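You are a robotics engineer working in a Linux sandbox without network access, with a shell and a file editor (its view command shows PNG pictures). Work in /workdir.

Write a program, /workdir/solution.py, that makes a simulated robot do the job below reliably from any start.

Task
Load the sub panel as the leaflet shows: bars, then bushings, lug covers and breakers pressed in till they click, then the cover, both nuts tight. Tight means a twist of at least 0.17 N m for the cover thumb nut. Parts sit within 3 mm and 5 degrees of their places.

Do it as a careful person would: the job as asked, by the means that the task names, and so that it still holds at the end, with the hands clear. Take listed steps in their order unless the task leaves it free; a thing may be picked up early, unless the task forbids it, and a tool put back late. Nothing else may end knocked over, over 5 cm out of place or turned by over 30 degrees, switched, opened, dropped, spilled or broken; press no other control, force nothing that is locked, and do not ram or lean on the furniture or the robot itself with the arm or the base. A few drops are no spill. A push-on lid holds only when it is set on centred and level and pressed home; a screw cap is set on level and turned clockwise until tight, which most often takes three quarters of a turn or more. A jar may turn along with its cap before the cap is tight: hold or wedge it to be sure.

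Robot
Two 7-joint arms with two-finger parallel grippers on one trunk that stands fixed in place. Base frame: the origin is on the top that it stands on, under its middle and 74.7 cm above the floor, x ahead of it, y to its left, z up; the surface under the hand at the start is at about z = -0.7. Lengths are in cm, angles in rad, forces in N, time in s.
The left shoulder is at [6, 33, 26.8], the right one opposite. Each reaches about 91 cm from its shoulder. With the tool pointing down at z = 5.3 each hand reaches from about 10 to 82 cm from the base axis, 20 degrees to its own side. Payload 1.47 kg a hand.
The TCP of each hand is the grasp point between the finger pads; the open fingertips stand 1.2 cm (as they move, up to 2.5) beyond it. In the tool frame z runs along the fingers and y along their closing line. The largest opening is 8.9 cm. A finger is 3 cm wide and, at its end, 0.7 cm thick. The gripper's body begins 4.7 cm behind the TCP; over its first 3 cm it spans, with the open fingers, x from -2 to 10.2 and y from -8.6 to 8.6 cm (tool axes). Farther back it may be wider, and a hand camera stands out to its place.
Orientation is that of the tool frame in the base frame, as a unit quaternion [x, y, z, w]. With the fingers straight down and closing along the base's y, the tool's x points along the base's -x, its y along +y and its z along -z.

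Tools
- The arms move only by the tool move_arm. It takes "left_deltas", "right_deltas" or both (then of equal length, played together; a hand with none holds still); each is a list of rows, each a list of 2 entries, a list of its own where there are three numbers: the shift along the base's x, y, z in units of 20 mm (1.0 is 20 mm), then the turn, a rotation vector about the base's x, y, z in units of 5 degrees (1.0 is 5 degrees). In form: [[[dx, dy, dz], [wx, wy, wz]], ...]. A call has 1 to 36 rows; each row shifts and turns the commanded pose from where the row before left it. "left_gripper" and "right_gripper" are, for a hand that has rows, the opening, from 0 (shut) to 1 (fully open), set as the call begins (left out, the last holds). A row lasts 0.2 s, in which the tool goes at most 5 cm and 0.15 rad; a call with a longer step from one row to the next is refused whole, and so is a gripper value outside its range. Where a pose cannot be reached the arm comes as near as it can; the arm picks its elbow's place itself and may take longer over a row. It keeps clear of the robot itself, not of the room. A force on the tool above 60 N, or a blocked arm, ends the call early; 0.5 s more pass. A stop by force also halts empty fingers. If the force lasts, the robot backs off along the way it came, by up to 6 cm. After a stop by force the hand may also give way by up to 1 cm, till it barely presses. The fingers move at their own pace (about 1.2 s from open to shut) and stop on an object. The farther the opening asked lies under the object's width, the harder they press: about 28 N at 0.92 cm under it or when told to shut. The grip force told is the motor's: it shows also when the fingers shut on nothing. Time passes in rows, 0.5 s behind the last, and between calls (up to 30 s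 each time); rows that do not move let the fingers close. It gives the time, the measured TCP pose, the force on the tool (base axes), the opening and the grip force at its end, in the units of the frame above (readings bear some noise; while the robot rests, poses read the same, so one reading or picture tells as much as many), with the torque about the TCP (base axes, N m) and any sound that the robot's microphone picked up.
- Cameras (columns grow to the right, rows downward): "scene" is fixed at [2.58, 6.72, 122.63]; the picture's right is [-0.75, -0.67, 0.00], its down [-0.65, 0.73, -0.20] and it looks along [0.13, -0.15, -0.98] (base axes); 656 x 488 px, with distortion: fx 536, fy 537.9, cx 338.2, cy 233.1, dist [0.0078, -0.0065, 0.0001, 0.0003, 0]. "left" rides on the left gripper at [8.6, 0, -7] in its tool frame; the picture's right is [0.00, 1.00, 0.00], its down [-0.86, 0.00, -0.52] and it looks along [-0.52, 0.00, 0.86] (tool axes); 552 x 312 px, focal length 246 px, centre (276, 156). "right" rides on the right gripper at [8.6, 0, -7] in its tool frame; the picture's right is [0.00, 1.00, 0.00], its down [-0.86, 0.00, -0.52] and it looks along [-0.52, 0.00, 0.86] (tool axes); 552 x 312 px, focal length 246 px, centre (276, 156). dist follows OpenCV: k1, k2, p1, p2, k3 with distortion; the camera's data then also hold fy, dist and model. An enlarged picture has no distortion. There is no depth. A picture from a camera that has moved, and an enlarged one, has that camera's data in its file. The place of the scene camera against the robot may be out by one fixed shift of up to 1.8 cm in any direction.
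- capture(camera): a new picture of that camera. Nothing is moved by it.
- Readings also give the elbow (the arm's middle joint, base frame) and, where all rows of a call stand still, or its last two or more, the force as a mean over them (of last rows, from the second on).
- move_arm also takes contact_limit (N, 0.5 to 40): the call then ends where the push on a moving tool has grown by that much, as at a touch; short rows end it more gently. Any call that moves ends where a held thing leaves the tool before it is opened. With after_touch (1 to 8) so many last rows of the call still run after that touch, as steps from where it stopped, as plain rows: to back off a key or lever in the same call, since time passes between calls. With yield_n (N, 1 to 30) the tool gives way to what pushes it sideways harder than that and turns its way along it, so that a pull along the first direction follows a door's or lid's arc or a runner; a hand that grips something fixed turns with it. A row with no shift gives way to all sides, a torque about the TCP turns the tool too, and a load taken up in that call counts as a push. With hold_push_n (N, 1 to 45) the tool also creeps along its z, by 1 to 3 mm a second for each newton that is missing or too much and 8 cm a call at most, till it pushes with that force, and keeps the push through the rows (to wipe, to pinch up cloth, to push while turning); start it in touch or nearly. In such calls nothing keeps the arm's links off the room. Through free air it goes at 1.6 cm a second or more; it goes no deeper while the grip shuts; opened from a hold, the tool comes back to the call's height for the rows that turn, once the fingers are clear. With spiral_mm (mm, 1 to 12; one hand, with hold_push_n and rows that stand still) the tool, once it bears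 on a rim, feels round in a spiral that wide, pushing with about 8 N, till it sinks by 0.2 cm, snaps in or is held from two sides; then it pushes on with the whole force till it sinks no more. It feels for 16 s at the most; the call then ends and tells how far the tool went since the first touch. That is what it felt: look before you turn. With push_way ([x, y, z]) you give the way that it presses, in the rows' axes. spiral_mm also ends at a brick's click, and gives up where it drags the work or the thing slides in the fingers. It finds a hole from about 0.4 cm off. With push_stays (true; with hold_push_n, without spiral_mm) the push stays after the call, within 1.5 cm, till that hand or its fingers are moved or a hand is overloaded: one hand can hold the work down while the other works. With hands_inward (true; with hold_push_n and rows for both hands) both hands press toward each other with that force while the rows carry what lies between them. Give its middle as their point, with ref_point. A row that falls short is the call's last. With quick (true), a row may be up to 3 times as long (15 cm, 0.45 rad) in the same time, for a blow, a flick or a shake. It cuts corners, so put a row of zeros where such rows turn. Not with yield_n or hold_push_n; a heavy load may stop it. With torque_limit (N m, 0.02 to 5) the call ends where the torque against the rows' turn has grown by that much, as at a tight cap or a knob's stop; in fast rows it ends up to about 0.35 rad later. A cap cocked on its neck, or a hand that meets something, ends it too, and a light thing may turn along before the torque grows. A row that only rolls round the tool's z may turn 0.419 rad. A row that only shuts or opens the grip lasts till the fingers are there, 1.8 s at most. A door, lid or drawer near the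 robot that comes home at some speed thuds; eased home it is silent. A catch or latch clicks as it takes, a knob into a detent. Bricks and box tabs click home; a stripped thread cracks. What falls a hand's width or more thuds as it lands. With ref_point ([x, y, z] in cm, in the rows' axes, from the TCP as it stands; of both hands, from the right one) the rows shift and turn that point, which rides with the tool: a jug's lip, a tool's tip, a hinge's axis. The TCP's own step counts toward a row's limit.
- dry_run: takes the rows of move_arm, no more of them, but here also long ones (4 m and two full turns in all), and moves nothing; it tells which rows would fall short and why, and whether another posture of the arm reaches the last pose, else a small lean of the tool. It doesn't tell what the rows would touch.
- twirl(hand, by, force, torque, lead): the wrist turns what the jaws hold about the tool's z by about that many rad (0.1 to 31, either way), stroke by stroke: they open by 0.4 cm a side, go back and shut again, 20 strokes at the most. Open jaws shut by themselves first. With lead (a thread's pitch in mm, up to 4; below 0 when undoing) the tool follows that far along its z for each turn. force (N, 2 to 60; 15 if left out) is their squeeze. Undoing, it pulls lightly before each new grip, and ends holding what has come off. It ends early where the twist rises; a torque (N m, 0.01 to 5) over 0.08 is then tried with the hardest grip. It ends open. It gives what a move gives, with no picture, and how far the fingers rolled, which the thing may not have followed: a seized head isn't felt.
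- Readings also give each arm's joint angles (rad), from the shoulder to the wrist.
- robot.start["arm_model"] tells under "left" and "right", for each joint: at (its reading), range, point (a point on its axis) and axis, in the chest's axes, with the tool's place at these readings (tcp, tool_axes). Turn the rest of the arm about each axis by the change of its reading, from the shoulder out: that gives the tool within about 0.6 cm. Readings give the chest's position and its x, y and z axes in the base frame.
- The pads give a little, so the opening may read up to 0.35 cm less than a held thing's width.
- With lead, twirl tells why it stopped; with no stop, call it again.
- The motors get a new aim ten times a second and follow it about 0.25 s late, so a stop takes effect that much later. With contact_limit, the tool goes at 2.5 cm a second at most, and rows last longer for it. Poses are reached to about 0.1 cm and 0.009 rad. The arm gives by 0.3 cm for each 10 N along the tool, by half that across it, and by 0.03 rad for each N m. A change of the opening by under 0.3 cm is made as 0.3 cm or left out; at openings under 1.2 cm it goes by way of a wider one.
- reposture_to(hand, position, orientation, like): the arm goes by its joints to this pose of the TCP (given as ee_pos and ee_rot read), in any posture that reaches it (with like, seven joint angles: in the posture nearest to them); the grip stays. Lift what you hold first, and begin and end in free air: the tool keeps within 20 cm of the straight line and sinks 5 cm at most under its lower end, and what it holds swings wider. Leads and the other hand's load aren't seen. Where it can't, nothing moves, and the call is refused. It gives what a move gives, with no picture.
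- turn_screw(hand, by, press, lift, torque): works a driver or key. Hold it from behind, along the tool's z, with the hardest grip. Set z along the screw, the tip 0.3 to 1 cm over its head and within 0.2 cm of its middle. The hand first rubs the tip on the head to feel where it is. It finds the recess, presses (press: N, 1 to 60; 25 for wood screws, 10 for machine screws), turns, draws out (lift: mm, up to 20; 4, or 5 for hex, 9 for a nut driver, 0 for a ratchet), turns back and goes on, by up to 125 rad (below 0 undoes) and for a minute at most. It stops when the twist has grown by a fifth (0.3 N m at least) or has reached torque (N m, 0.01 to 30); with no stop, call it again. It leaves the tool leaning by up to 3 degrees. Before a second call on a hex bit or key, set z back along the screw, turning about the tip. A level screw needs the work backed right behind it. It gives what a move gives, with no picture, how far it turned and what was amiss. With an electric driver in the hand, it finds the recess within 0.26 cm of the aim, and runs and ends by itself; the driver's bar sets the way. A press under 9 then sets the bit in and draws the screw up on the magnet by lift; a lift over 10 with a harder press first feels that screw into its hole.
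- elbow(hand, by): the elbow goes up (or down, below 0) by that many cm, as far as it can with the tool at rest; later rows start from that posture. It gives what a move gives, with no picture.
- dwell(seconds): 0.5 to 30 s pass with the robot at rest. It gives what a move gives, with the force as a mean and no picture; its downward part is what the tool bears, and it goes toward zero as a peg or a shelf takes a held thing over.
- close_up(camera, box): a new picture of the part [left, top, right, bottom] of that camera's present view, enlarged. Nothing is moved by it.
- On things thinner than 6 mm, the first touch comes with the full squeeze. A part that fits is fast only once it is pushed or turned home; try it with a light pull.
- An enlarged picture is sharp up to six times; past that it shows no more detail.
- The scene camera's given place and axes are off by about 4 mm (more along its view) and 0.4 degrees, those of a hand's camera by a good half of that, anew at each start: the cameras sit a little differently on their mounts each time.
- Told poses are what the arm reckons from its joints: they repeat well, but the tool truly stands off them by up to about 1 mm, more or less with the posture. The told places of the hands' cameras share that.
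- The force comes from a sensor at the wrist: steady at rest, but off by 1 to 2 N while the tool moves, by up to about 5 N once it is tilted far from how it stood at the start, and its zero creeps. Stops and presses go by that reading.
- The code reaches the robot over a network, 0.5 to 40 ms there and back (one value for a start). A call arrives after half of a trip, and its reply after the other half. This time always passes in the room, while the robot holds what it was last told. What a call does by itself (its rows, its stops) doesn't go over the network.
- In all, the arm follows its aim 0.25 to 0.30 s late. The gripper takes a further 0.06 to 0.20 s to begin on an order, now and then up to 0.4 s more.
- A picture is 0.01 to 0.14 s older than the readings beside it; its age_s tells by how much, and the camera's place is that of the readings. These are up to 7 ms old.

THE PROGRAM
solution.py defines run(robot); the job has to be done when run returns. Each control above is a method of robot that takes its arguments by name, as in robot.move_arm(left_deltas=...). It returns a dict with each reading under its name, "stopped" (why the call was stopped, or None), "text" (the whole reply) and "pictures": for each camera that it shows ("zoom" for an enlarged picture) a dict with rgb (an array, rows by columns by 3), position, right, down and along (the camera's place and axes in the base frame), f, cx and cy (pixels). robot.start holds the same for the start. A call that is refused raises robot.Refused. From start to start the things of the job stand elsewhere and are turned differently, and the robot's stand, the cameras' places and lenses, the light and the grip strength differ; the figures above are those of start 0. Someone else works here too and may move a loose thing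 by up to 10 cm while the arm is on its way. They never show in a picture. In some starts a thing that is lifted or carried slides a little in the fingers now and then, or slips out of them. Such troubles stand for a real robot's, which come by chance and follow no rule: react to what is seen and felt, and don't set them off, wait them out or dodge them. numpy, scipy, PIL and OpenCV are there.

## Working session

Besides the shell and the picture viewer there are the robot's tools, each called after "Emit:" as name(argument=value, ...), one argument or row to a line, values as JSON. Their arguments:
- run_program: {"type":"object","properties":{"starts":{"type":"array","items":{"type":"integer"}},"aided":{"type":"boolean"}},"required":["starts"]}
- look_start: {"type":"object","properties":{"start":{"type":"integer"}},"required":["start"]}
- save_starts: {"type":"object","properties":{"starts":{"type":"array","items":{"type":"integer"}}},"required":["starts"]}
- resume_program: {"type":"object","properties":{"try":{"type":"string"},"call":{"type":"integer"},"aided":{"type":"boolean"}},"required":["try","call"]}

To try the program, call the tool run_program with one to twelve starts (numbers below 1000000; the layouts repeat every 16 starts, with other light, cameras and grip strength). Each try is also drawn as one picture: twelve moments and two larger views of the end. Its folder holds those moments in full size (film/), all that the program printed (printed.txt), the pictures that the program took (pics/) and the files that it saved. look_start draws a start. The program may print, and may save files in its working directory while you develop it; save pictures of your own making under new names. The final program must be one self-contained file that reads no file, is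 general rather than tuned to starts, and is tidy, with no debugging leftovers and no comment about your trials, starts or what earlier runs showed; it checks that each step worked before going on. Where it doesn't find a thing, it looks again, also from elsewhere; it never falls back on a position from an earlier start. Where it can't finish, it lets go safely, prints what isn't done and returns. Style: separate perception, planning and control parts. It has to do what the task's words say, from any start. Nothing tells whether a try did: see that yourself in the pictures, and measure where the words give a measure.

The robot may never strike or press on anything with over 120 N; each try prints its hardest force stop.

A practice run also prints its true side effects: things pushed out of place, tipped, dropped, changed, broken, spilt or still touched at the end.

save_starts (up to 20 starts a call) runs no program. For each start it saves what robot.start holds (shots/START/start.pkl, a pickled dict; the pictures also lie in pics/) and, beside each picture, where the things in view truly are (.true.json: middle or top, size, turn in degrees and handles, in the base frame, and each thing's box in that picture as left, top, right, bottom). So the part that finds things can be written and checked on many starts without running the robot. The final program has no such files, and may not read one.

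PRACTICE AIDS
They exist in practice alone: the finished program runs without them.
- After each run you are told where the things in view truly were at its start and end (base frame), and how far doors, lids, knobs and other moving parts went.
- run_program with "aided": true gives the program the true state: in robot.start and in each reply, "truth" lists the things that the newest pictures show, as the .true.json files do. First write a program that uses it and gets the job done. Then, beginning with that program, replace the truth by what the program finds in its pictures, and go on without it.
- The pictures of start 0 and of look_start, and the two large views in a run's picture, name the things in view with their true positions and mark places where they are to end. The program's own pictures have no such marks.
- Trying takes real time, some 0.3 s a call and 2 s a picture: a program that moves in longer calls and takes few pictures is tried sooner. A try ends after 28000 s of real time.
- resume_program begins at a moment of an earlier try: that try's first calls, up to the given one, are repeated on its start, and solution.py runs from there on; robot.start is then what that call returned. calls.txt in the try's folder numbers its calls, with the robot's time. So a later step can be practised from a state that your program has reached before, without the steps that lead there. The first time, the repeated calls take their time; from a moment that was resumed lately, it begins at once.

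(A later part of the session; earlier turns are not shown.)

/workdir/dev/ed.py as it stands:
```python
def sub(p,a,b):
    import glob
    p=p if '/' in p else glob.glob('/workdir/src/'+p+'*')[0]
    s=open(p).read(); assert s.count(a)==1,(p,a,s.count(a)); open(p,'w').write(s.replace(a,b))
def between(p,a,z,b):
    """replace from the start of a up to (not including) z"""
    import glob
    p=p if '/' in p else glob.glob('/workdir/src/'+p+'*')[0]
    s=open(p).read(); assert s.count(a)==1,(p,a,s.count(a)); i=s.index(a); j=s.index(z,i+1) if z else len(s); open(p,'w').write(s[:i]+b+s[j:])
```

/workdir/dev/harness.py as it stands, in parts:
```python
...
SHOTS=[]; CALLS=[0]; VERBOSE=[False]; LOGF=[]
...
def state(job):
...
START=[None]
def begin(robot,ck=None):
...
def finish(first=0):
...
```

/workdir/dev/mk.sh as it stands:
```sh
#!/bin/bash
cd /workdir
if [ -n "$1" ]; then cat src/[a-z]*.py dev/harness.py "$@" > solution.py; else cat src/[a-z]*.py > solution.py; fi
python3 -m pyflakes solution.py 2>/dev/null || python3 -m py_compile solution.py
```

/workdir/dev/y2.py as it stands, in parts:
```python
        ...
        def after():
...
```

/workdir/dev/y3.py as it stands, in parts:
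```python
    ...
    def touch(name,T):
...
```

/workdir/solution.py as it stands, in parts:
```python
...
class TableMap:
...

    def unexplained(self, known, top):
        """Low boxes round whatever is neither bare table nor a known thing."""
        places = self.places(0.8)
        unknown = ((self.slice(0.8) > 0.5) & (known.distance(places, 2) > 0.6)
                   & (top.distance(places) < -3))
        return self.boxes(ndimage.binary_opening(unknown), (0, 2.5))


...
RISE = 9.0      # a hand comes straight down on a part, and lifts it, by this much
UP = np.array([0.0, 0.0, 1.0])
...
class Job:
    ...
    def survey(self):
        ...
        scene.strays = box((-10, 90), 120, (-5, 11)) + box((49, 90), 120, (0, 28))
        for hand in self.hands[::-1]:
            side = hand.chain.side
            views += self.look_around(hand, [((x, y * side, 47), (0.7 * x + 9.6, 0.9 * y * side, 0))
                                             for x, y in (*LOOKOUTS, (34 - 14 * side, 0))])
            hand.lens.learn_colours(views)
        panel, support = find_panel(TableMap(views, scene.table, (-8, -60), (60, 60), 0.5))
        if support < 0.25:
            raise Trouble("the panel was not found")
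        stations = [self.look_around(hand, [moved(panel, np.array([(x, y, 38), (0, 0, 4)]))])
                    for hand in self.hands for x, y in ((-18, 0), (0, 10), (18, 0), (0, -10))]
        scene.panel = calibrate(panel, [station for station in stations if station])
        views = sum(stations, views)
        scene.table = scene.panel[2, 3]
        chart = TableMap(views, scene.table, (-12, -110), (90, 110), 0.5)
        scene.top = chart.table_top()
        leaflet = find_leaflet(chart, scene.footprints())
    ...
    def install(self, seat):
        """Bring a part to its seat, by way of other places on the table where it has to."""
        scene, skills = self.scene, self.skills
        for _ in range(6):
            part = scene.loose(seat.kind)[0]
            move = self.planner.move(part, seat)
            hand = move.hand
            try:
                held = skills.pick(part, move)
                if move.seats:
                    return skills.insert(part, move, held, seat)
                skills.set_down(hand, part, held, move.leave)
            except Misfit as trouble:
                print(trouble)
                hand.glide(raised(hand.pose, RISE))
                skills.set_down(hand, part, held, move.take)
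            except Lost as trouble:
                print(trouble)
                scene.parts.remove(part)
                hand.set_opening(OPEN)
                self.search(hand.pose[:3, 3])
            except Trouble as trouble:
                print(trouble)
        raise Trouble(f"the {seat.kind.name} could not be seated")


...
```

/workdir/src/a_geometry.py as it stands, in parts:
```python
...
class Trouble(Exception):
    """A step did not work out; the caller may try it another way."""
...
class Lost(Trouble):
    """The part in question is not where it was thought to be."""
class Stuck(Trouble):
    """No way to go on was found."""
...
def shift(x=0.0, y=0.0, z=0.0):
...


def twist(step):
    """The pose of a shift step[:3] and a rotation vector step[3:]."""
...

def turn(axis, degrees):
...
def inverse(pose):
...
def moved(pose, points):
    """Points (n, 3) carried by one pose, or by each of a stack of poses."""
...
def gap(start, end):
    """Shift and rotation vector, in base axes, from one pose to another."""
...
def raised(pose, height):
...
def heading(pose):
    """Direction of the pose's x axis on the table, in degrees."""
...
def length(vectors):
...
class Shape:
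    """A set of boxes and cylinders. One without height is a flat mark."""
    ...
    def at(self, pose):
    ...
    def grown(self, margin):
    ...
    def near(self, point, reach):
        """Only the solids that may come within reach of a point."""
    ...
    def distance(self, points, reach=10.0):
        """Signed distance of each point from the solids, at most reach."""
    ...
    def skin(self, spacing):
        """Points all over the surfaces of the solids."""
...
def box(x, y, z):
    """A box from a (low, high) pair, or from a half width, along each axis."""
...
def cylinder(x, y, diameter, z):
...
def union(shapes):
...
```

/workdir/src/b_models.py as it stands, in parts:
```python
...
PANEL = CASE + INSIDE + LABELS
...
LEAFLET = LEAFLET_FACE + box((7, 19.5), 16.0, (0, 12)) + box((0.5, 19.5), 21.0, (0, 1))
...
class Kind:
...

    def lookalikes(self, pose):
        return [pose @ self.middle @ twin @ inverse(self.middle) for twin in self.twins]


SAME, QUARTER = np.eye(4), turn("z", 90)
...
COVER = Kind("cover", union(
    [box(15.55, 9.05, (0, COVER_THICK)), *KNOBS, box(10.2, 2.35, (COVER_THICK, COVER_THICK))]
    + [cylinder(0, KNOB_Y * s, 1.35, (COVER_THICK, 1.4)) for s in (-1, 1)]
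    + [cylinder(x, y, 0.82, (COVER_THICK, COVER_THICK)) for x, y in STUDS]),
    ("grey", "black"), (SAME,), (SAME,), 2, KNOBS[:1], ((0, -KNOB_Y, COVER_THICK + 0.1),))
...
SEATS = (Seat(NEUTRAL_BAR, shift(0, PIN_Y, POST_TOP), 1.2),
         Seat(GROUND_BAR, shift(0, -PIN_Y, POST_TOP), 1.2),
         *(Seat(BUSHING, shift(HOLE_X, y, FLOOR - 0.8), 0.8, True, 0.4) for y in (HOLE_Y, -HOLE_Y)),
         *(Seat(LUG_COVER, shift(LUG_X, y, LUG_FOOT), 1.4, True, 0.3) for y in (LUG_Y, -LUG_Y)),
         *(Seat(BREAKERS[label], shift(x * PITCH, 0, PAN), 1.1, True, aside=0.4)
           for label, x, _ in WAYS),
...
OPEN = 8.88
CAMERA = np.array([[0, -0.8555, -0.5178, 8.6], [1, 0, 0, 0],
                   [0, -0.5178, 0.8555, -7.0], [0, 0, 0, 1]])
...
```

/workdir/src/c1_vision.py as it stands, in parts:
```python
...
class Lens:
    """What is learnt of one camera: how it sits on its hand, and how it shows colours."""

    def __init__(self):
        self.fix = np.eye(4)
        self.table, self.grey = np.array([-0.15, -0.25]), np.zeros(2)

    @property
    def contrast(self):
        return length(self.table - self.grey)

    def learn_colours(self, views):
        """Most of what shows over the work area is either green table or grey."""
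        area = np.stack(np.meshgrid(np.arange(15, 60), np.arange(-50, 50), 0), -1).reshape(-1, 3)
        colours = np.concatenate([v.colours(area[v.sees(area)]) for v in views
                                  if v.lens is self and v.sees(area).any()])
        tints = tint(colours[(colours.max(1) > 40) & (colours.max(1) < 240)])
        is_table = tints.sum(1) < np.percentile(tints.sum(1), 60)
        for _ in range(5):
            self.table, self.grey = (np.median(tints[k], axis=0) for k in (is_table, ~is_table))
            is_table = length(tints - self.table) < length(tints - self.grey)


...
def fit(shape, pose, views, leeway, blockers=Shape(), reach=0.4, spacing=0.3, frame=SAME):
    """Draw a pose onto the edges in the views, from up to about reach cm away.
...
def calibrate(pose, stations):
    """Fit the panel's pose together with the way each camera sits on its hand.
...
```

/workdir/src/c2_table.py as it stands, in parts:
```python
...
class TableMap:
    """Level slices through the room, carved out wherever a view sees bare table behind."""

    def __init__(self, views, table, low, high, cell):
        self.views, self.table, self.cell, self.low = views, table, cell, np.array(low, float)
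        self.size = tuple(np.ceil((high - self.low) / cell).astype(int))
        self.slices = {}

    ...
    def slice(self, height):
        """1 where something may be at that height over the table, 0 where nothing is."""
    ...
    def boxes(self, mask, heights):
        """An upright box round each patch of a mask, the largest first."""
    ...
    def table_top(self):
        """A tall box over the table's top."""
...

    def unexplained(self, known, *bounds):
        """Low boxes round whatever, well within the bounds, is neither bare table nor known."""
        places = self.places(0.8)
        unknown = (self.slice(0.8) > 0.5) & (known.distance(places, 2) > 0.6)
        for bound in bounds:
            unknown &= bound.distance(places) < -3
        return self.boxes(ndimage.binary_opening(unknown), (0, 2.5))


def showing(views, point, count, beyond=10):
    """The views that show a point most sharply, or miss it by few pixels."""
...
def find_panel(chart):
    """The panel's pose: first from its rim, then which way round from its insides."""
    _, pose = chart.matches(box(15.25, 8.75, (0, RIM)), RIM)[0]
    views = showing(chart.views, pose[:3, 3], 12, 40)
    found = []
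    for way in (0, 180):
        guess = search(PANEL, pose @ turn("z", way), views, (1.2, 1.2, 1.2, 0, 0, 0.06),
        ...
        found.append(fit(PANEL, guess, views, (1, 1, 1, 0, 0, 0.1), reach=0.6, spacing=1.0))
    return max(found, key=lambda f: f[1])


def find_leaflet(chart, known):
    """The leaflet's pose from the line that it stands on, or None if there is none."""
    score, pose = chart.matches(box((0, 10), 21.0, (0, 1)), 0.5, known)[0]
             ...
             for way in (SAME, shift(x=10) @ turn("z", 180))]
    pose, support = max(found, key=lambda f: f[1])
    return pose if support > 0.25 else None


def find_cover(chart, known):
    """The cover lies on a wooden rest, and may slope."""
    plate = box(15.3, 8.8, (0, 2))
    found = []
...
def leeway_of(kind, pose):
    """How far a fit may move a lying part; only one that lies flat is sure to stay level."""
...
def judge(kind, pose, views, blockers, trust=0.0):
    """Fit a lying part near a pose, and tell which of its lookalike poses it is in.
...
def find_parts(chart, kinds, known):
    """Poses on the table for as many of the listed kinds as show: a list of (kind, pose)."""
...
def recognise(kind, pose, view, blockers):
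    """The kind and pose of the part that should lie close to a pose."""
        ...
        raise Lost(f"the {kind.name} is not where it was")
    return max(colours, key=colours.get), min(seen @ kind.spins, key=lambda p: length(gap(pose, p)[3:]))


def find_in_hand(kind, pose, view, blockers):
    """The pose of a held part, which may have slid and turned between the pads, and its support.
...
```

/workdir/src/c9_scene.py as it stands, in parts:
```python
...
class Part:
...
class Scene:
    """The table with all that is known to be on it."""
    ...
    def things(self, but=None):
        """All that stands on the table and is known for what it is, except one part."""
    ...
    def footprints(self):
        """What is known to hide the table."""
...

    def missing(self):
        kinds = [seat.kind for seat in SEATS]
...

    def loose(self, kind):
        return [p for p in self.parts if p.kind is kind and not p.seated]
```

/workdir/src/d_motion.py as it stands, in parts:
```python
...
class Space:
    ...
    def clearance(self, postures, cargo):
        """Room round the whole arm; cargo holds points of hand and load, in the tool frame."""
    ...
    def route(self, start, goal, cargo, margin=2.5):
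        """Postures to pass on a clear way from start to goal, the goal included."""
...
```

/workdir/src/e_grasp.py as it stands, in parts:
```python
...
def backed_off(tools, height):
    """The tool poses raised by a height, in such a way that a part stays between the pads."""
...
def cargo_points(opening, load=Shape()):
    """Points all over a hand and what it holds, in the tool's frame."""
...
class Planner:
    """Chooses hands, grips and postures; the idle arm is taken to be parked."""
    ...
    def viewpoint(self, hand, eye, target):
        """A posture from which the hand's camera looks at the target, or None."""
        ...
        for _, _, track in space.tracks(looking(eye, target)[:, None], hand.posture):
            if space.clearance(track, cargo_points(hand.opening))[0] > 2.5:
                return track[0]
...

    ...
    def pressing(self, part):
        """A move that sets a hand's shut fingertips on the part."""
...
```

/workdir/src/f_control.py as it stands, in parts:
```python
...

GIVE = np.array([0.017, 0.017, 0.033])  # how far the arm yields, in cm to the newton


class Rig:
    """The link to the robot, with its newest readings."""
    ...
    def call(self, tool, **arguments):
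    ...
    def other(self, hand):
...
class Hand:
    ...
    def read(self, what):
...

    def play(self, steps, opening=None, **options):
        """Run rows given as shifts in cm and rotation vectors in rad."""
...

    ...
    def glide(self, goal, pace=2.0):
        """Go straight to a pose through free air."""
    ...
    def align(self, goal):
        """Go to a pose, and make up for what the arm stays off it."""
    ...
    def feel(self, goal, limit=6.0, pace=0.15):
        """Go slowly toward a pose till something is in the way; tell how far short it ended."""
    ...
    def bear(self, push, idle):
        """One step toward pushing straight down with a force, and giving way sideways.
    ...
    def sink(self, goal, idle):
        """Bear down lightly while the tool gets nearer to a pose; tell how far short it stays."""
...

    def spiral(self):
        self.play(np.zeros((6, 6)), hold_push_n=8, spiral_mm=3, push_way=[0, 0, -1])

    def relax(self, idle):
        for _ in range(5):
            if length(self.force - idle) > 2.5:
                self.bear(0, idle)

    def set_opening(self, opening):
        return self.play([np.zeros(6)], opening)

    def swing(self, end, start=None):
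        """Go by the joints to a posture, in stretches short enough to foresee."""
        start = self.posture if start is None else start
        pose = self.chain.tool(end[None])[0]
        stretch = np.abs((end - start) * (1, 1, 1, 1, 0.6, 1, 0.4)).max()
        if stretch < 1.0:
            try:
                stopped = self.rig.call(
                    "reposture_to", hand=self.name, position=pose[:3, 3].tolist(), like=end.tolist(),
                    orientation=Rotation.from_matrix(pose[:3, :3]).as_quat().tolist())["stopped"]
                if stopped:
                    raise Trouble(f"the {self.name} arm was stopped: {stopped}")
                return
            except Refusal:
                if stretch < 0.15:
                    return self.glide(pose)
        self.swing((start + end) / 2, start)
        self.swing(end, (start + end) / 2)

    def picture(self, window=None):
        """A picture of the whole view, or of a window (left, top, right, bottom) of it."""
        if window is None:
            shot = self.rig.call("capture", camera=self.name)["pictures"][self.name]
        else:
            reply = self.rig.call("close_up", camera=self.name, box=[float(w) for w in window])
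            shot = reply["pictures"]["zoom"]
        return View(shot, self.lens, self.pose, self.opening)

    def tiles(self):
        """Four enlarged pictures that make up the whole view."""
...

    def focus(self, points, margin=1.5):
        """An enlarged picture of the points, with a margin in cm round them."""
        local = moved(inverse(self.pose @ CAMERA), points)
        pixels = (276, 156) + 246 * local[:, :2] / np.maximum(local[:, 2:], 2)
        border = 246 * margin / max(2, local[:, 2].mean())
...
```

```bash
cd /workdir && grep -h "left the tool\|leaves the tool" runs/0*/log.txt | cut -c1-200 | head -3; cp src/g_skills.py data/g_skills_old.py; cp src/h_job.py data/h_job_old.py
cat > src/g_skills.py <<'E'
# =============================================================================
# Control: skills
# =============================================================================

THREAD_PITCH = 0.1
TIGHT = 0.24    # N m; the task asks for at least 0.17


class Skills:
    """Carries out what the planner chose, and checks it by sight and touch.

    Throughout, held is the pose of the gripped part in the tool's frame.
    """

    def __init__(self, rig, planner, scene):
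        self.rig, self.planner, self.scene = rig, planner, scene

    def travel(self, hand, posture, part=None, held=None):
        """Bring an arm to a posture by a clear way."""
        load = Shape() if held is None else part.kind.shape.at(held)
        space = self.planner.space(hand, part, in_transit=True)
        for stop in space.route(hand.posture, posture, cargo_points(hand.opening, load)):
            hand.swing(stop)

    def park(self, hand):
        if np.abs(hand.posture - self.planner.parked[hand]).max() > 0.1:
            self.travel(hand, self.planner.parked[hand])

    def go(self, hand, posture):
        """Bring an empty hand to a posture, with the other arm out of its way."""
        self.park(self.rig.other(hand))
        self.travel(hand, posture)

    def look_around(self, hand, stations):
        """Views from each (eye, target) station that the hand's camera can be brought to."""
        views = []
        for eye, target in stations:
            posture = self.planner.viewpoint(hand, eye, target)
            if posture is not None:
                self.go(hand, posture)
                hand.set_opening(OPEN)
                views += hand.tiles()
        return views

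    def approach(self, move):
        """Bring the open fingers down round the part, steering by sight; give its pose as gripped."""
        hand, part, pose, kind = move.hand, move.part, move.take.pose, move.part.kind
        blockers = self.scene.things(part).near(part.middle, 20)
        views = [hand.focus(kind.shape.at(pose), 2.0)]
        seen_kind, seen = recognise(kind, pose, views[0], blockers)
        self.scene.correct(part, seen_kind, seen)
        if seen_kind is not kind or length(gap(pose, seen) * (1, 1, 1, 5, 5, 5)) > 1.2:
            raise Trouble(f"the {kind.name} lies otherwise than was thought")
        for height in (RISE / 2, 0):
            tool = seen @ move.grip.tool
            hand.glide(backed_off(tool, height + RISE / 2))
            if hand.feel(backed_off(tool, height), pace=0.4) > 0.3:
                self.planner.spurned.append(tool)
                raise Lost(f"the fingers met something on their way to the {kind.name}")
            if not height:
                hand.align(tool)
                hand.set_opening(move.grip.width - 1.2)
            views.append(hand.focus(kind.shape.at(seen), 1.0))
            seen = pinpoint(kind, seen, views, blockers)
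        return seen

    def pick(self, move):
        """Grip and lift the part; give how it is held."""
        hand, grip, name = move.hand, move.grip, move.part.kind.name
        hand.set_opening(move.take.opening)
        self.go(hand, move.take.posture)
        try:
            held = inverse(inverse(self.approach(move)) @ hand.pose)
            if (abs(hand.opening - grip.width + 0.1) > 0.35
                    or hand.feel(backed_off(hand.pose, 2.0), 12.0, 0.3) < -1.0):
                self.planner.spurned.append(hand.pose)
                raise Lost(f"the {name} could not be lifted")
        except Trouble:
            self.let_go(hand, move.take)
            raise
        self.withdraw(hand, move.take)
        return twist(gap(SAME, held @ grip.tool) * (1, 0, 1, 0, 1, 0)) @ inverse(grip.tool)

    def withdraw(self, hand, reach):
        """Back the hand off to the height from which it came down."""
        height = hand.chain.tool(reach.posture[None])[0, 2, 3] - hand.height
        if height > 0.5:
            hand.glide(backed_off(hand.pose, height))

    def let_go(self, hand, reach):
        hand.set_opening(max(reach.opening, hand.opening + 0.4 * hand.holding))
        self.withdraw(hand, reach)

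    def set_down(self, move, held, reach):
        """Lower the part till it stands on the table, and let go of it."""
        hand, part, tool = move.hand, move.part, reach.pose @ inverse(held)
        self.travel(hand, reach.posture, part, held)
        hand.glide(backed_off(tool, RISE))
        short = hand.feel(backed_off(tool, 1.5), 5.0, 0.4) + 1.5
        if short < 1.8:
            short = hand.feel(backed_off(tool, -0.5), 4.0) - 0.5
        if short > 1.2 and reach is not move.take:
            self.scene.strays += box(2, 2, (0, 2.5)).at(shift(*tool[:2, 3], self.scene.table))
            raise Trouble(f"the {part.kind.name} met something above the table")
        part.pose = reach.pose
        self.let_go(hand, reach)

    def measure(self, hand, part, held, goal):
        """How the part is held and where its seat is, seen from one posture."""
        scene, shape, pose = self.scene, part.kind.shape, hand.pose @ held
        view = hand.focus(shape.at(pose), 1.0)
        pose, support = find_in_hand(part.kind, pose, view, scene.things(part).near(pose[:3, 3], 20))
        if not hand.holding:
            raise Lost(f"the {part.kind.name} is no longer in the fingers")
        if support < 0.3:
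            raise Trouble(f"the {part.kind.name} does not show in the fingers as it should")
        view = hand.focus(shape.at(goal), 5.0)
        panel, support = fit(scene.loaded_panel(), scene.panel, [view], (0.2, 0.2, 0.2, 0, 0, 0),
                             shape.at(pose).grown(0.15), 0.3, 0.25)
        if support > 0.3:
            goal = panel @ inverse(scene.panel) @ goal
        return inverse(hand.pose) @ pose, goal

    def present(self, move, held, seat):
        """Bring the part just over its seat, and measure there."""
        hand, part, seen = move.hand, move.part, held
        place = raised(move.leave.pose, -seat.proud)
        beside = shift(*self.scene.panel[:3, 0] * seat.aside) @ place
        self.travel(hand, move.leave.posture, part, held)
        hand.glide(raised(beside, RISE) @ inverse(held))
        for height in (2.3, 1.0) if part.kind is COVER else (1.0,):
            if hand.feel(raised(beside, seat.lead + height) @ inverse(seen), 6.0, 0.4) > 0.5:
                raise Trouble(f"the {part.kind.name} met something above its seat")
            seen, goal = self.measure(hand, part, seen, place)
        slip = np.abs(gap(held @ move.grip.tool, seen @ move.grip.tool))
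        if slip[0] > 0.5 or slip[4] > 0.12:
            raise Trouble(f"the {part.kind.name} has moved in the fingers")
        return seen, goal

    def insert(self, move, held, seat):
        """Set the held part into its seat, press or screw it home, and let go of it."""
        hand, part, clicks = move.hand, move.part, self.rig.clicks
        seen, goal = self.present(move, held, seat)
        tool = goal @ inverse(seen)
        idle = hand.find_way_in(raised(tool, seat.thread), seat.lead - seat.thread)
        home = (not seat.clicks or self.rig.clicks > clicks
                or hand.press((goal @ move.grip.tool)[2, 3] - 0.3, idle))
        hand.relax(idle)
        if not home and not seat.proud:
            raise Trouble(f"the {part.kind.name} does not click in")
        part.pose = goal
        if seat.thread:
            home = hand.screw_down(tool, move.grip.width)
        self.let_go(hand, move.leave)
        if not home and seat.proud:
            hand, home = self.press_home(part)
        self.inspect(hand, part)
        if not home:
            raise Trouble(f"the {part.kind.name} is not home")
        part.seated = True

    def press_home(self, part):
        """Press on a part in its seat with the shut fingertips; give the hand, and whether it clicked."""
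        move, clicks = self.planner.pressing(part), self.rig.clicks
        hand, tool = move.hand, move.take.pose @ move.grip.tool
        hand.set_opening(0)
        self.go(hand, move.take.posture)
        hand.glide(backed_off(tool, RISE - 1))
        hand.feel(backed_off(tool, 1.0), pace=0.4)
        idle = hand.force
        if hand.feel(backed_off(tool, -0.3), 4.0) < 1.0 and self.rig.clicks == clicks:
            hand.press(tool[2, 3] - 0.5, idle)
        hand.relax(idle)
        self.withdraw(hand, move.take)
        return hand, self.rig.clicks > clicks

    def inspect(self, hand, part):
        """Make sure by sight that the part has stayed in its seat."""
        view = hand.focus(part.shape, 1.5)
        if not shows_at(part.kind, part.pose, view, self.scene.things(part).near(part.middle, 20)):
            raise Lost(f"the {part.kind.name} does not show in its seat")

    def perform(self, move, seat):
        """Make one move; if it fails with the part still in the fingers, put the part back."""
        held = self.pick(move)
        try:
            if move.seats:
                self.insert(move, held, seat)
            else:
                self.set_down(move, held, move.leave)
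        except Trouble:
            if move.hand.holding:
                self.planner.spurned.append(move.leave.pose @ move.grip.tool)
            self.withdraw(move.hand, move.leave)
            if move.hand.holding:
                self.set_down(move, held, move.take)
            raise


E
cat > src/h_job.py <<'E'
# =============================================================================
# The job
# =============================================================================

# Places over its own half of the table from which each hand overlooks it.
LOOKOUTS = ((16, 62), (48, 60), (52, 30), (20, 16))
WORK_AREA = box((-8, 72), 85, 500)
TRIES = 14


class Job:
    def __init__(self, robot):
        self.rig = Rig(robot)
        self.hands = list(self.rig.hands.values())
        self.scene = Scene()
        self.planner = Planner(self.hands, self.scene)
        self.skills = Skills(self.rig, self.planner, self.scene)

    def overlook(self, height=47):
        """Views of the whole table."""
        views = []
        for hand in self.hands[::-1]:
            side = hand.chain.side
            views += self.skills.look_around(
                hand, [((x, y * side, height), (0.7 * x + 9.6, 0.9 * y * side, 0))
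                       for x, y in (*LOOKOUTS, (34 - 14 * side, 0))])
            hand.lens.learn_colours(views)
        return views

    def locate_panel(self):
        """Find the panel and true the cameras on it; give all the views taken."""
        scene = self.scene
        for height in (47, 42, 51):
            try:
                views = self.overlook(height)
                panel = find_panel(TableMap(views, scene.table, box((-8, 60), 60, 500), 0.5))
                eyes = moved(panel, np.array([(-18, 0, 0), (0, 10, 0), (18, 0, 0), (0, -10, 0)]))
                stations = [self.skills.look_around(hand, [(eye + (height - 9) * UP, panel[:3, 3] + 4 * UP)])
                            for hand in self.hands for eye in eyes]
                scene.panel = calibrate(panel, [station for station in stations if station])
                scene.table = scene.panel[2, 3]
                return sum(stations, views)
            except Trouble as trouble:
                print(f"Looking again: {trouble}.")
        raise Stuck("the panel was not found")

    def survey(self):
        """Find all that is on the table; till then, keep high above it."""
        scene = self.scene
        scene.strays = box((-10, 90), 120, (-5, 11)) + box((49, 90), 120, (0, 28))
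        views = self.locate_panel()
        chart = TableMap(views, scene.table, box((-12, 90), 110, 500), 0.5)
        scene.top = chart.table_top()
        scene.fixtures, scene.strays = find_leaflet(chart, scene.footprints()), Shape()
        scene.review(views, WORK_AREA)

    def search(self, place):
        """Look from several sides at what lies round a place."""
        target, views = np.append(place[:2], self.scene.table), []
        stations = [(target + (x, y, 32), target) for x, y in ((-12, 0), (0, 12), (12, 0), (0, -12))]
        for hand in sorted(self.hands, key=lambda h: abs(length((target - h.chain.shoulder)[:2]) - 35)):
            if len(views) < 12:
                views += self.skills.look_around(hand, stations)
        if views:
            self.scene.review(views, cylinder(*place[:2], 46, (-500, 500)))

    def find(self, kind):
        """The loose parts of a kind. If none is known, look at unknown things, then all over."""
        for height in (42, 51, None):
            for patch in self.scene.strays.poses[:8]:
                if not self.scene.loose(kind):
                    self.search(patch[:3, 3])
            if self.scene.loose(kind):
                return self.scene.loose(kind)
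            if height:
                self.scene.review(self.overlook(height), WORK_AREA)
        raise Stuck(f"the {kind.name} was not found")

    def next_move(self, seat):
        """Plan a move toward the seat; if there seems to be none, look again first."""
        parts = self.find(seat.kind)
        try:
            return self.planner.move(parts, seat)
        except Stuck:
            self.search(parts[0].middle)
            parts, self.scene.strays = self.find(seat.kind), Shape()
            return self.planner.move(parts, seat)

    def install(self, seat):
        """Bring a part to its seat, by way of other places on the table where it has to."""
        for _ in range(TRIES):
            move = self.next_move(seat)
            try:
                self.skills.perform(move, seat)
            except Lost as trouble:
                print(f"Looking again: {trouble}.")
                self.scene.parts.remove(move.part)
                self.search(move.hand.pose[:3, 3])
            except Trouble as trouble:
                print(f"Trying again: {trouble}.")
            if move.part.seated:
                return
        raise Stuck(f"the {seat.kind.name} could not be seated")

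    def stand_back(self):
        """Leave both hands empty and clear of the work."""
        for hand in self.hands:
            try:
                if hand.holding:
                    hand.feel(raised(hand.pose, self.scene.table - hand.height), 4.0, 0.3)
                    hand.set_opening(hand.opening + 0.6)
                    hand.glide(backed_off(hand.pose, RISE))
                self.skills.park(hand)
            except Trouble as trouble:
                print(f"The {hand.name} arm stays where it is: {trouble}.")


def run(robot):
    job, to_do = Job(robot), list(SEATS)
    try:
        job.survey()
        while to_do:
            job.install(to_do[0])
            to_do.pop(0)
        print("The panel is loaded and both nuts are tight.")
    except Trouble as trouble:
        print(f"Stopped, because {trouble}. Not fitted: {', '.join(s.kind.name for s in to_do)}.")
    job.stand_back()
E
python3 - <<'E'
import sys; sys.path.insert(0,'dev')
from ed import *
sub('c2','''    def __init__(self, views, table, low, high, cell):
        self.views, self.table, self.cell, self.low = views, table, cell, np.array(low, float)
        self.size = tuple(np.ceil((high - self.low) / cell).astype(int))
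''','''    def __init__(self, views, table, area, cell):
        self.views, self.table, self.area, self.cell = views, table, area, cell
        self.low = area.poses[0, :2, 3] - area.halves[0, :2]
        self.size = tuple(np.ceil(2 * area.halves[0, :2] / cell).astype(int))
''')
between('c2','    def unexplained(','        return self.boxes(ndimage.binary_opening(unknown)','''    def unexplained(self, known, top):
        """Low boxes round whatever is neither bare table nor a known thing."""
        places = self.places(0.8)
        unknown = ((self.slice(0.8) > 0.5) & (known.distance(places, 2) > 0.6)
                   & (top.distance(places) < -3) & (self.area.distance(places) < -3))
''')
sub('c2','''    return max(found, key=lambda f: f[1])


def find_leaflet''','''    pose, support = max(found, key=lambda f: f[1])
    if support < 0.25:
        raise Trouble("the panel does not show")
    return pose


def find_leaflet''')
sub('c2','''"""The leaflet's pose from the line that it stands on, or None if there is none."""''','''"""The room that the leaflet takes up, from the line that it stands on."""''')
sub('c2','return pose if support > 0.25 else None','return LEAFLET.at(pose) if support > 0.25 else Shape()')
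sub('c2','''min(seen @ kind.spins, key=lambda p: length(gap(pose, p)[3:]))

''','''kind.nearest_spin(seen, pose)


def pinpoint(kind, pose, views, blockers):
    """The pose of a lying part, from views at several heights over it."""
    leeway = np.maximum(leeway_of(kind, pose) / 3, (1, 1, 1, 0, 0, 0))
    return kind.nearest_spin(fit(kind.shape, pose, views, leeway, blockers, 0.25, 0.2)[0], pose)


def shows_at(kind, pose, view, blockers):
    """Whether the view shows a part at that pose."""
    seen, support = fit(kind.shape, pose, [view], (0.1, 0.1, 0.02, 0, 0, 0), blockers, 0.25, 0.2)
    return support > 0.3 and length(gap(pose, seen)) < 0.25

''')
sub('b_','''    def lookalikes(''','''    def nearest_spin(self, pose, like):
        """Of the poses that make no difference to it, the one most like another."""
        step = 360 / (self.folds or 36000)
        return pose @ turn("z", step * round(heading(inverse(pose) @ like) / step))

    def lookalikes(''')
sub('c9','''    def missing(self):''','''    def loaded_panel(self):
        """The panel with its seated parts, in its own frame."""
        return PANEL + union(p.shape for p in self.parts if p.seated).at(inverse(self.panel))

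    def missing(self):''')
sub('c9','''p.kind is kind and not p.seated]
''','''p.kind is kind and not p.seated]

    def correct(self, part, kind, pose):
        """Note where a part lies. If it was mistaken for another, so was that one for it."""
        if kind is not part.kind and kind not in self.missing():
            if not self.loose(kind):
                kind = part.kind
            self.loose(kind)[0].kind = part.kind
        part.kind, part.pose = kind, pose

    def is_there(self, part, views):
        """Whether the views still show a part where it was, or do not show that place."""
        views = showing(views, part.middle, 7, 250 if part.kind is COVER else 10)
        blockers = self.things(part).near(part.middle, 12)
        return not views or min(judge(part.kind, part.pose, views, blockers, 1)[1:]) > 0.3

    def review(self, views, area):
        """Bring what is known of an area of the table up to date."""
        self.parts[:] = [p for p in self.parts if p.seated or area.distance(p.middle) > -3
                         or self.is_there(p, views)]
        if COVER in self.missing():
            self.note_cover(TableMap(views, self.table, area.grown(20), 0.5))
        chart = TableMap(views, self.table, area, 0.25)
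        wanted = [kind for kind in self.missing() if kind is not COVER]
        self.parts += [Part(*found) for found in find_parts(chart, wanted, self.footprints())]
        self.strays = (chart.unexplained(self.footprints(), self.top)
                       + self.strays[area.distance(self.strays.poses[:, :3, 3]) > -3])

    def note_cover(self, chart):
        cover = find_cover(chart, self.footprints())
        if cover is not None:
            self.parts.append(Part(COVER, cover))
            self.fixtures += box(14, 7.5, (-3, -0.1)).at(cover)
''')
sub('g_','''        self.scene.correct(part, seen_kind, seen)
        if seen_kind is not kind or''','''        self.scene.correct(part, seen_kind, seen)
        if part.kind is not kind or''')
sub('g_','''THREAD_PITCH = 0.1
TIGHT = 0.24    # N m; the task asks for at least 0.17


''','')
sub('f_','''in cm to the newton
''','''in cm to the newton
THREAD_PITCH = 0.1
TIGHT = 0.24    # N m, with a margin over the 0.17 that is asked for
''')
sub('f_','''    def play(self''','''    @property
    def holding(self):
        return self.read("grip_force") > 8 and self.opening > 0.4

    def play(self''')
sub('f_','''    def spiral(self):
        self.play(np.zeros((6, 6)), hold_push_n=8, spiral_mm=3, push_way=[0, 0, -1])
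''','''    def spiral(self):
        self.play(np.zeros((6, 6)), hold_push_n=8, spiral_mm=3, push_way=[0, 0, -1])

    def find_way_in(self, goal, lead):
        """Lower the tool lightly toward a pose, and feel round about it till the part goes in.

        Gives the force reading of the free tool.
        """
        for along in (0, -0.12, 0.12):
            aim = shift(*goal[:2, 0] * along) @ goal
            self.align(raised(aim, lead + 0.3))
            idle = self.force
            self.feel(raised(aim, -0.2), 3.0, 0.06)
            if self.sink(goal, idle) > lead / 2:
                self.spiral()
            if self.sink(goal, idle) < lead / 2:
                return idle
            self.relax(idle)
            self.glide(raised(self.pose, 0.5))
        raise Trouble("the part does not go into its seat")

    def press(self, lowest, idle):
        """Push down harder and harder while the tool is above a height; tell whether something clicked."""
        clicks, load = self.rig.clicks, 0.0
        for _ in range(20):
            if self.rig.clicks == clicks and load < 49 and self.height > lowest:
                load = self.bear(min(load + 8, 53), idle)[2]
        return self.rig.clicks > clicks

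    def screw_down(self, goal, width):
        """Turn a nut down its stud, stroke by stroke; tell whether it got tight at its place."""
        tool = self.pose @ turn("z", -STROKE / 2)
        stroke = np.array([0, 0, -THREAD_PITCH, 0, 0, -2 * np.pi]) * STROKE / 360
        for _ in range(45):
            self.set_opening(width + 1.0)
            self.glide(tool)
            self.set_opening(width - 1.2)
            if self.play([stroke / 6] * 6, torque_limit=TIGHT / 2)["stopped"] and self.tighten():
                return tool[2, 3] < goal[2, 3] + 0.3
            if tool[2, 3] > goal[2, 3]:
                tool = raised(tool, stroke[2])
        return False

    def tighten(self):
        """Twist the gripped nut; tell whether it twice stood up to the full torque."""
        tries = (self.rig.call("twirl", hand=self.name, by=0.6, lead=10 * THREAD_PITCH, torque=TIGHT)
                 for _ in range(2))
        return all("rose to the torque" in (reply["stopped"] or "") for reply in tries)
''')
sub('f_','''    def focus(self, points, margin=1.5):
        """An enlarged picture of the points, with a margin in cm round them."""
        local = moved(inverse(self.pose @ CAMERA), points)
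''','''    def focus(self, shape, margin):
        """An enlarged picture of a shape, with a margin in cm round it."""
        local = moved(inverse(self.pose @ CAMERA), shape.skin(1.0))
''')
sub('e_','space.clearance(track, cargo_points(hand.opening))[0] > 2.5','space.clearance(track, cargo_points(OPEN))[0] > 2.5')
sub('g_','''                hand.set_opening(OPEN)
''','''                if hand.opening < OPEN - 0.1:
                    hand.set_opening(OPEN)
''')
E
cat runs/038_start16/calls.txt | tail -3; ls runs/038_start16; du -sh runs; df -h /workdir | tail -1
```

```text
stopped (right hand): the held thing left the tool; the commanded pose is now the measured one
1157 1577.0 s move_arm
1158 1590.7 s twirl
1159 1603.0 s twirl
calls.txt
film
film.png
log.txt
printed.txt
shots.pkl
solution.py
1.1G	runs
/dev/vda        252G  3.2G   79G   4% /
```

```bash
cd /workdir && python3 - <<'E'
import sys; sys.path.insert(0,'dev')
from ed import *
sub('g_','''            held = inverse(inverse(self.approach(move)) @ hand.pose)
''','''            pose = self.approach(move)
            held = inverse(hand.pose) @ pose
''')
between('c9','        if kind is not part.kind and kind not in','    def is_there','''        part.pose = pose
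        if kind in self.missing():
            part.kind = kind
        elif self.loose(kind):
            self.loose(kind)[0].kind, part.kind = part.kind, kind

''')
sub('h_','''        scene.review(views, WORK_AREA)

''','''        scene.review(views, WORK_AREA)
        self.search_strays()

''')
between('h_','    def find(self, kind):','    def next_move','''    def search_strays(self):
        for patch in self.scene.strays.poses[:8]:
            if self.scene.missing():
                self.search(patch[:3, 3])

    def find(self, kind):
        """The loose parts of a kind. If none is known, look at unknown things, then all over."""
        for height in (None, 42, 51):
            if not self.scene.loose(kind):
                if height:
                    self.scene.review(self.overlook(height), WORK_AREA)
                self.search_strays()
        if not self.scene.loose(kind):
            raise Stuck(f"the {kind.name} was not found")
        return self.scene.loose(kind)

''')
E
cat > dev/z1.py <<'E'
JOB=[None]; LINES=[]; T0=time.time(); _print=print
def tr(*a):
    LINES.append(' '.join(str(x) for x in a)); open('trace.txt','w').write('\n'.join(LINES)+'\n')
def print(*a,**k):
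    flush(); tr('**',*a,'c%d s%d'%(CALLS[0],len(SHOTS))); _print(*a,**k)
def f(v,n=2): return '['+' '.join('%.*f'%(n,x) for x in np.ravel(v))+']'
def wrap(owner,name,after,before=None):
    g=globals() if owner is None else None
    fn=g[name] if g else getattr(owner,name)
    def w(*a,**k):
        c=before(*a,**k) if before else None
        r=fn(*a,**k)
        if after: after(r,c,*a,**k)
        return r
    if g: g[name]=w
    else: setattr(owner,name,w)
LASTFIT=[None]
def _fit(r,c,*a,**k): LASTFIT[0]=r
wrap(None,'fit',_fit)
def _fih(r,c,kind,pose,view,bl):
    a,b=inverse(view.tool)@pose,inverse(view.tool)@r[0]
    tr('  inhand',f(b[:3,3]-a[:3,3]),f(np.degrees(gap(a,b)[3:]),1),'%.2f'%r[1],'s%d'%view.number); SHOTS[view.number]['fits']=[(kind.name,r[0])]; SHOTS[view.number]['prior']=pose
wrap(None,'find_in_hand',_fih)
def _meas(r,c,sk,hand,part,held,goal):
    P=r[1]@inverse(goal)@sk.scene.panel; SHOTS[-1]['fits']=[(part.kind.name,hand.pose@r[0]),('panel',P)]; LINES[-1]+=' panel '+f(gap(goal,r[1])[:3]@hand.pose[:3,:3])+' %.2f'%LASTFIT[0][1]
wrap(Skills,'measure',_meas)
def _rec0(kind,pose,view,bl): SHOTS[view.number]['fits']=[(kind.name,pose)]; SHOTS[view.number]['prior']=pose
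def _recog(r,c,kind,pose,view,bl):
    SHOTS[view.number]['fits']=[(r[0].name,r[1])]; g=gap(pose,r[1]); tr('  seen',f(g[:3]),f(np.degrees(g[3:]),0),'s%d'%view.number,'' if r[0] is kind else 'AS '+r[0].name)
wrap(None,'recognise',_recog,_rec0)
def _pin(r,c,kind,pose,views,bl):
    SHOTS[-1]['fits']=[(kind.name,r)]; LINES[-1]+=' '+f(gap(pose,r)[:3])+'%.2f'%LASTFIT[0][1]
wrap(None,'pinpoint',_pin)
def _shows(r,c,kind,pose,view,bl):
    flush(); SHOTS[-1]['fits']=[(kind.name,LASTFIT[0][0])]; SHOTS[-1]['prior']=pose; m=(pose@kind.middle)[:3,3]
    tr('  shows',r,f(gap(pose,LASTFIT[0][0])[:3]),'%.2f'%LASTFIT[0][1],'s%d'%view.number,[(f(np.array(t['centre'])-m,1),t.get('tilt')) for t in TRUTH[0] if length(np.array(t['centre'])-m)<1.5])
wrap(None,'shows_at',_shows)
GOAL=[np.eye(4)]; BUF=[]
def _fw0(hand,goal,lead): GOAL[0]=goal; BUF.clear()
def flush(*a,**k):
    if BUF: tr('   ',' '.join(BUF)[:900]); BUF.clear()
wrap(Hand,'find_way_in',lambda *a:BUF.append('|'),_fw0)
def _bear(r,c,hand,push,idle):
    d=gap(GOAL[0],hand.pose)[:3]; BUF.append('%.2f/%.0f%s%s'%(d[2],r[2],'(%.0f)'%length(r[:2]) if length(r[:2])>4 else '','!' if hand.rig.clicks>c else ''))
wrap(Hand,'bear',_bear,lambda hand,*a:hand.rig.clicks)
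def _feel(r,c,hand,goal,limit=6,pace=0):
    if limit==3.0:
        d=gap(GOAL[0],hand.pose)[:3]; BUF.append('[%.2f,%.2f>%.2f]'%(*d[:2]@GOAL[0][:2,:2],d[2]))
wrap(Hand,'feel',_feel)
TRUTH=[[]]
def _tr(r,c,rig,tool,**k):
    if 'truth' in r: TRUTH[0]=r['truth']
    if tool=='twirl': BUF.append('twirl:%s/%s'%(r.get('fingers rolled'),(r['stopped'] or 'None')[:28]))
    for l in r['text'].splitlines():
        if l.startswith('heard') and 'snap' not in l: flush(); tr('  ',l,'c%d'%CALLS[0])
wrap(Rig,'call',_tr)
def _pic(r,c,*a): SHOTS[-1]['truth']=TRUTH[0]
wrap(Hand,'picture',_pic)
def _perf0(sk,m,seat):
    flush(); t=m.take.pose@m.grip.tool; pickle.dump(state(JOB[0]),open('ck_%d.pkl'%CALLS[0],'wb'))
    tr(m.part.kind.name,m.hand.name,'SEAT' if m.seats else 'to '+f(m.leave.pose[:2,3],0)+'up%.0f'%m.leave.pose[2,2],'from',f(m.part.middle,1),'up%.1f'%m.part.pose[2,2],'w%.1f tilt%.0f cost%.0f'%(m.grip.width,np.degrees(np.arccos(-t[2,2].clip(-1,1))),m.cost),'c%d t%.0f'%(CALLS[0],time.time()-T0))
wrap(Skills,'perform',flush,_perf0)
def _sp(r,c,hand):
    d=gap(GOAL[0],hand.pose)[:3]; BUF.append('spiral[%.2f,%.2f>%.2f]'%(*d[:2]@GOAL[0][:2,:2],d[2]))
wrap(Hand,'spiral',_sp)
wrap(Skills,'press_home',None,lambda *a:BUF.append('FINGERTIP'))
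wrap(Hand,'screw_down',lambda r,c,hand,goal,w:BUF.append('screwed %s strokes %d z%.2f'%(r,(CALLS[0]-c)//4,hand.height-goal[2,3])),lambda *a:CALLS[0])
def _rv0(S,views,area):
    if S.top is not None: pickle.dump(dict(state(JOB[0]),views=[v.number for v in views],area=vars(area)),open('rv_%d.pkl'%CALLS[0],'wb'))
    return list(S.parts)
def _rv(r,c,S,views,area):
    tr('  review',f(area.poses[0,:2,3],0),'c%d t%.0f'%(CALLS[0],time.time()-T0),'gone',[p.kind.name for p in c if p not in S.parts],'new',[p.kind.name+f(p.middle,1)+'up%.1f'%p.pose[2,2] for p in S.parts if p not in c] if c else '','missing',[k.name for k in S.missing()],'strays',len(S.strays.poses))
wrap(Scene,'review',_rv,_rv0)
def _ji(r,c,job,robot): JOB[0]=job; START[0]=START[0] or robot.start
wrap(Job,'__init__',_ji)
def _srch(job,place): tr('  search',f(place,1))
wrap(Job,'search',None,_srch)
_run=run
def run(robot):
    try: _run(robot)
    finally: flush(); tr('end c%d t%.0f sim%.0f'%(CALLS[0],time.time()-T0,JOB[0].rig.reading['time'])); finish()
def resume(robot,ck):
    job=begin(robot,ck); to_do=list(SEATS)[sum(p.seated for p in job.scene.parts):]
    try:
        while to_do: job.install(to_do[0]); to_do.pop(0)
        print('done')
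    except Trouble as e: print('FAILED',e)
    finally: flush(); finish()
    job.stand_back()
E
dev/mk.sh dev/z1.py
```

```text
(no output)
```

Emit:
run_program(
  starts=[17,19],
  aided=true,
)

```text
start 17: the program ran to its end; ended at 2034 s after 1391 calls; force stops 0; side effects: none; picture: runs/039_start17/film.png
truly, at the start (base frame, cm): silver neutral bar middle [59.6, -41.2, 0.6], turned 49.0 degrees; copper ground bar middle [41.8, -19.8, 0.6], turned -65.0 degrees; gray panel cover middle [38.6, 32.6, 2.4], turned -14.0 degrees; black double breaker middle [23.4, -36.0, 2.3], turned 97.0 degrees; gray single breaker middle [1.2, -16.0, 1.0], turned -129.0 degrees; black single breaker middle [38.2, -51.9, 1.0], turned 85.0 degrees; gray double breaker middle [41.3, -6.4, 2.3], turned -146.0 degrees; white single breaker middle [39.6, -32.7, 1.0], turned 99.0 degrees; black single breaker middle [16.4, -49.5, 1.0], turned 128.0 degrees; black cable bushing middle [29.5, 14.9, 0.9], turned -60.0 degrees; yellow lug cover middle [18.5, -3.3, 0.8], turned 70.0 degrees; cover thumb nut middle [24.2, 17.3, 0.5], turned -101.0 degrees; black cable bushing middle [36.4, 13.8, 0.9], turned 15.0 degrees; yellow lug cover middle [10.3, 2.8, 0.8], turned 9.0 degrees; cover thumb nut middle [46.4, 11.4, 0.5], turned -20.0 degrees; leaflet middle [63.2, -11.3, 13.0], turned -96.0 degrees
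truly, at the end (base frame, cm): silver neutral bar middle [34.9, -8.4, 5.1], turned 86.0 degrees; copper ground bar middle [22.4, -7.4, 5.1], turned 86.0 degrees; gray panel cover middle [28.6, -7.9, 10.0], turned 85.0 degrees; gray double breaker middle [28.5, -10.4, 7.6], turned -94.0 degrees; white single breaker middle [28.2, -14.2, 7.6], turned -94.0 degrees; black cable bushing middle [24.7, -20.2, 2.2], turned 91.0 degrees; cover thumb nut middle [20.5, -20.9, 9.7], turned 129.0 degrees; black cable bushing middle [30.7, -20.7, 2.2], turned 162.0 degrees; cover thumb nut middle [36.8, 5.1, 9.7], turned -65.0 degrees
Looking again: the part slipped out of the fingers.
Looking again: the part slipped out of the fingers.
Looking again: the part slipped out of the fingers.
Looking again: the part slipped out of the fingers.
The panel is loaded and both nuts are tight.

start 19: the program ran to its end; ended at 1622 s after 2453 calls; force stops 0; side effects: none; picture: runs/039_start19/film.png
truly, at the start (base frame, cm): silver neutral bar middle [57.2, -1.6, -0.2], turned 45.0 degrees; copper ground bar middle [42.1, 5.6, -0.2], turned -74.0 degrees; gray panel cover middle [33.5, 72.7, 1.5], turned 166.0 degrees; black double breaker middle [29.7, 3.5, 1.5], turned -84.0 degrees; gray single breaker middle [25.7, -19.0, 0.3], turned -107.0 degrees; gray double breaker middle [41.8, 21.2, 1.5], turned -76.0 degrees; white single breaker middle [16.7, 4.8, 0.3], turned 119.0 degrees; black single breaker middle [34.2, -7.2, 0.3], turned -79.0 degrees; black cable bushing middle [15.3, 50.1, 0.2], turned 82.0 degrees; yellow lug cover middle [13.3, 20.9, 0.1], turned 72.0 degrees; cover thumb nut middle [51.1, 31.0, -0.2], turned 40.0 degrees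; black cable bushing middle [39.4, 47.0, 0.2], turned -125.0 degrees; yellow lug cover middle [50.5, 36.7, 0.1], turned 158.0 degrees; cover thumb nut middle [51.7, 21.8, -0.2], turned 165.0 degrees; panel cover rest middle [33.8, 64.5, -0.3], turned 98.0 degrees
truly, at the end (base frame, cm): silver neutral bar middle [35.1, 25.0, 4.3], turned 87.0 degrees; copper ground bar middle [22.6, 25.7, 4.3], turned 87.0 degrees; gray panel cover middle [33.6, 72.9, 1.5], turned 167.0 degrees; black double breaker middle [29.7, 3.5, 1.5], turned -84.0 degrees; gray single breaker middle [25.7, -19.0, 0.3], turned -107.0 degrees; black single breaker middle [13.0, -10.5, 0.3], turned -80.0 degrees; gray double breaker middle [41.8, 21.2, 1.5], turned -76.0 degrees; white single breaker middle [16.7, 4.8, 0.3], turned 119.0 degrees; cover thumb nut middle [51.1, 31.0, -0.2], turned 40.0 degrees; black cable bushing middle [31.3, 12.7, 1.5], turned 47.0 degrees; yellow lug cover middle [50.5, 36.7, 0.1], turned 158.0 degrees; cover thumb nut middle [51.7, 21.8, -0.2], turned 165.0 degrees; panel cover rest middle [33.8, 64.5, -0.3], turned 98.0 degrees
Looking again: the ground bar could not be lifted.
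Looking again: the lug cover is not where it was.
Looking again: the fingers met something on their way to the lug cover.
Looking again: the fingers met something on their way to the lug cover.
Looking again: the lug cover is not where it was.
Looking again: the fingers met something on their way to the lug cover.
Looking again: the fingers met something on their way to the lug cover.
Looking again: the fingers met something on their way to the lug cover.
Trying again: the lug cover lies otherwise than was thought.
Looking again: the lug cover is not where it was.
Looking again: the lug cover is not where it was.
Trying again: the lug cover lies otherwise than was thought.
Looking again: the fingers met something on their way to the lug cover.
Looking again: the lug cover is not where it was.
Looking again: the lug cover is not where it was.
Stopped, because the lug cover could not be seated. Not fitted: lug cover, 60 A breaker, 20 A breaker, 15 A breaker, 30 A breaker, GFI breaker, 15 A breaker, cover, thumb nut, thumb nut.
```

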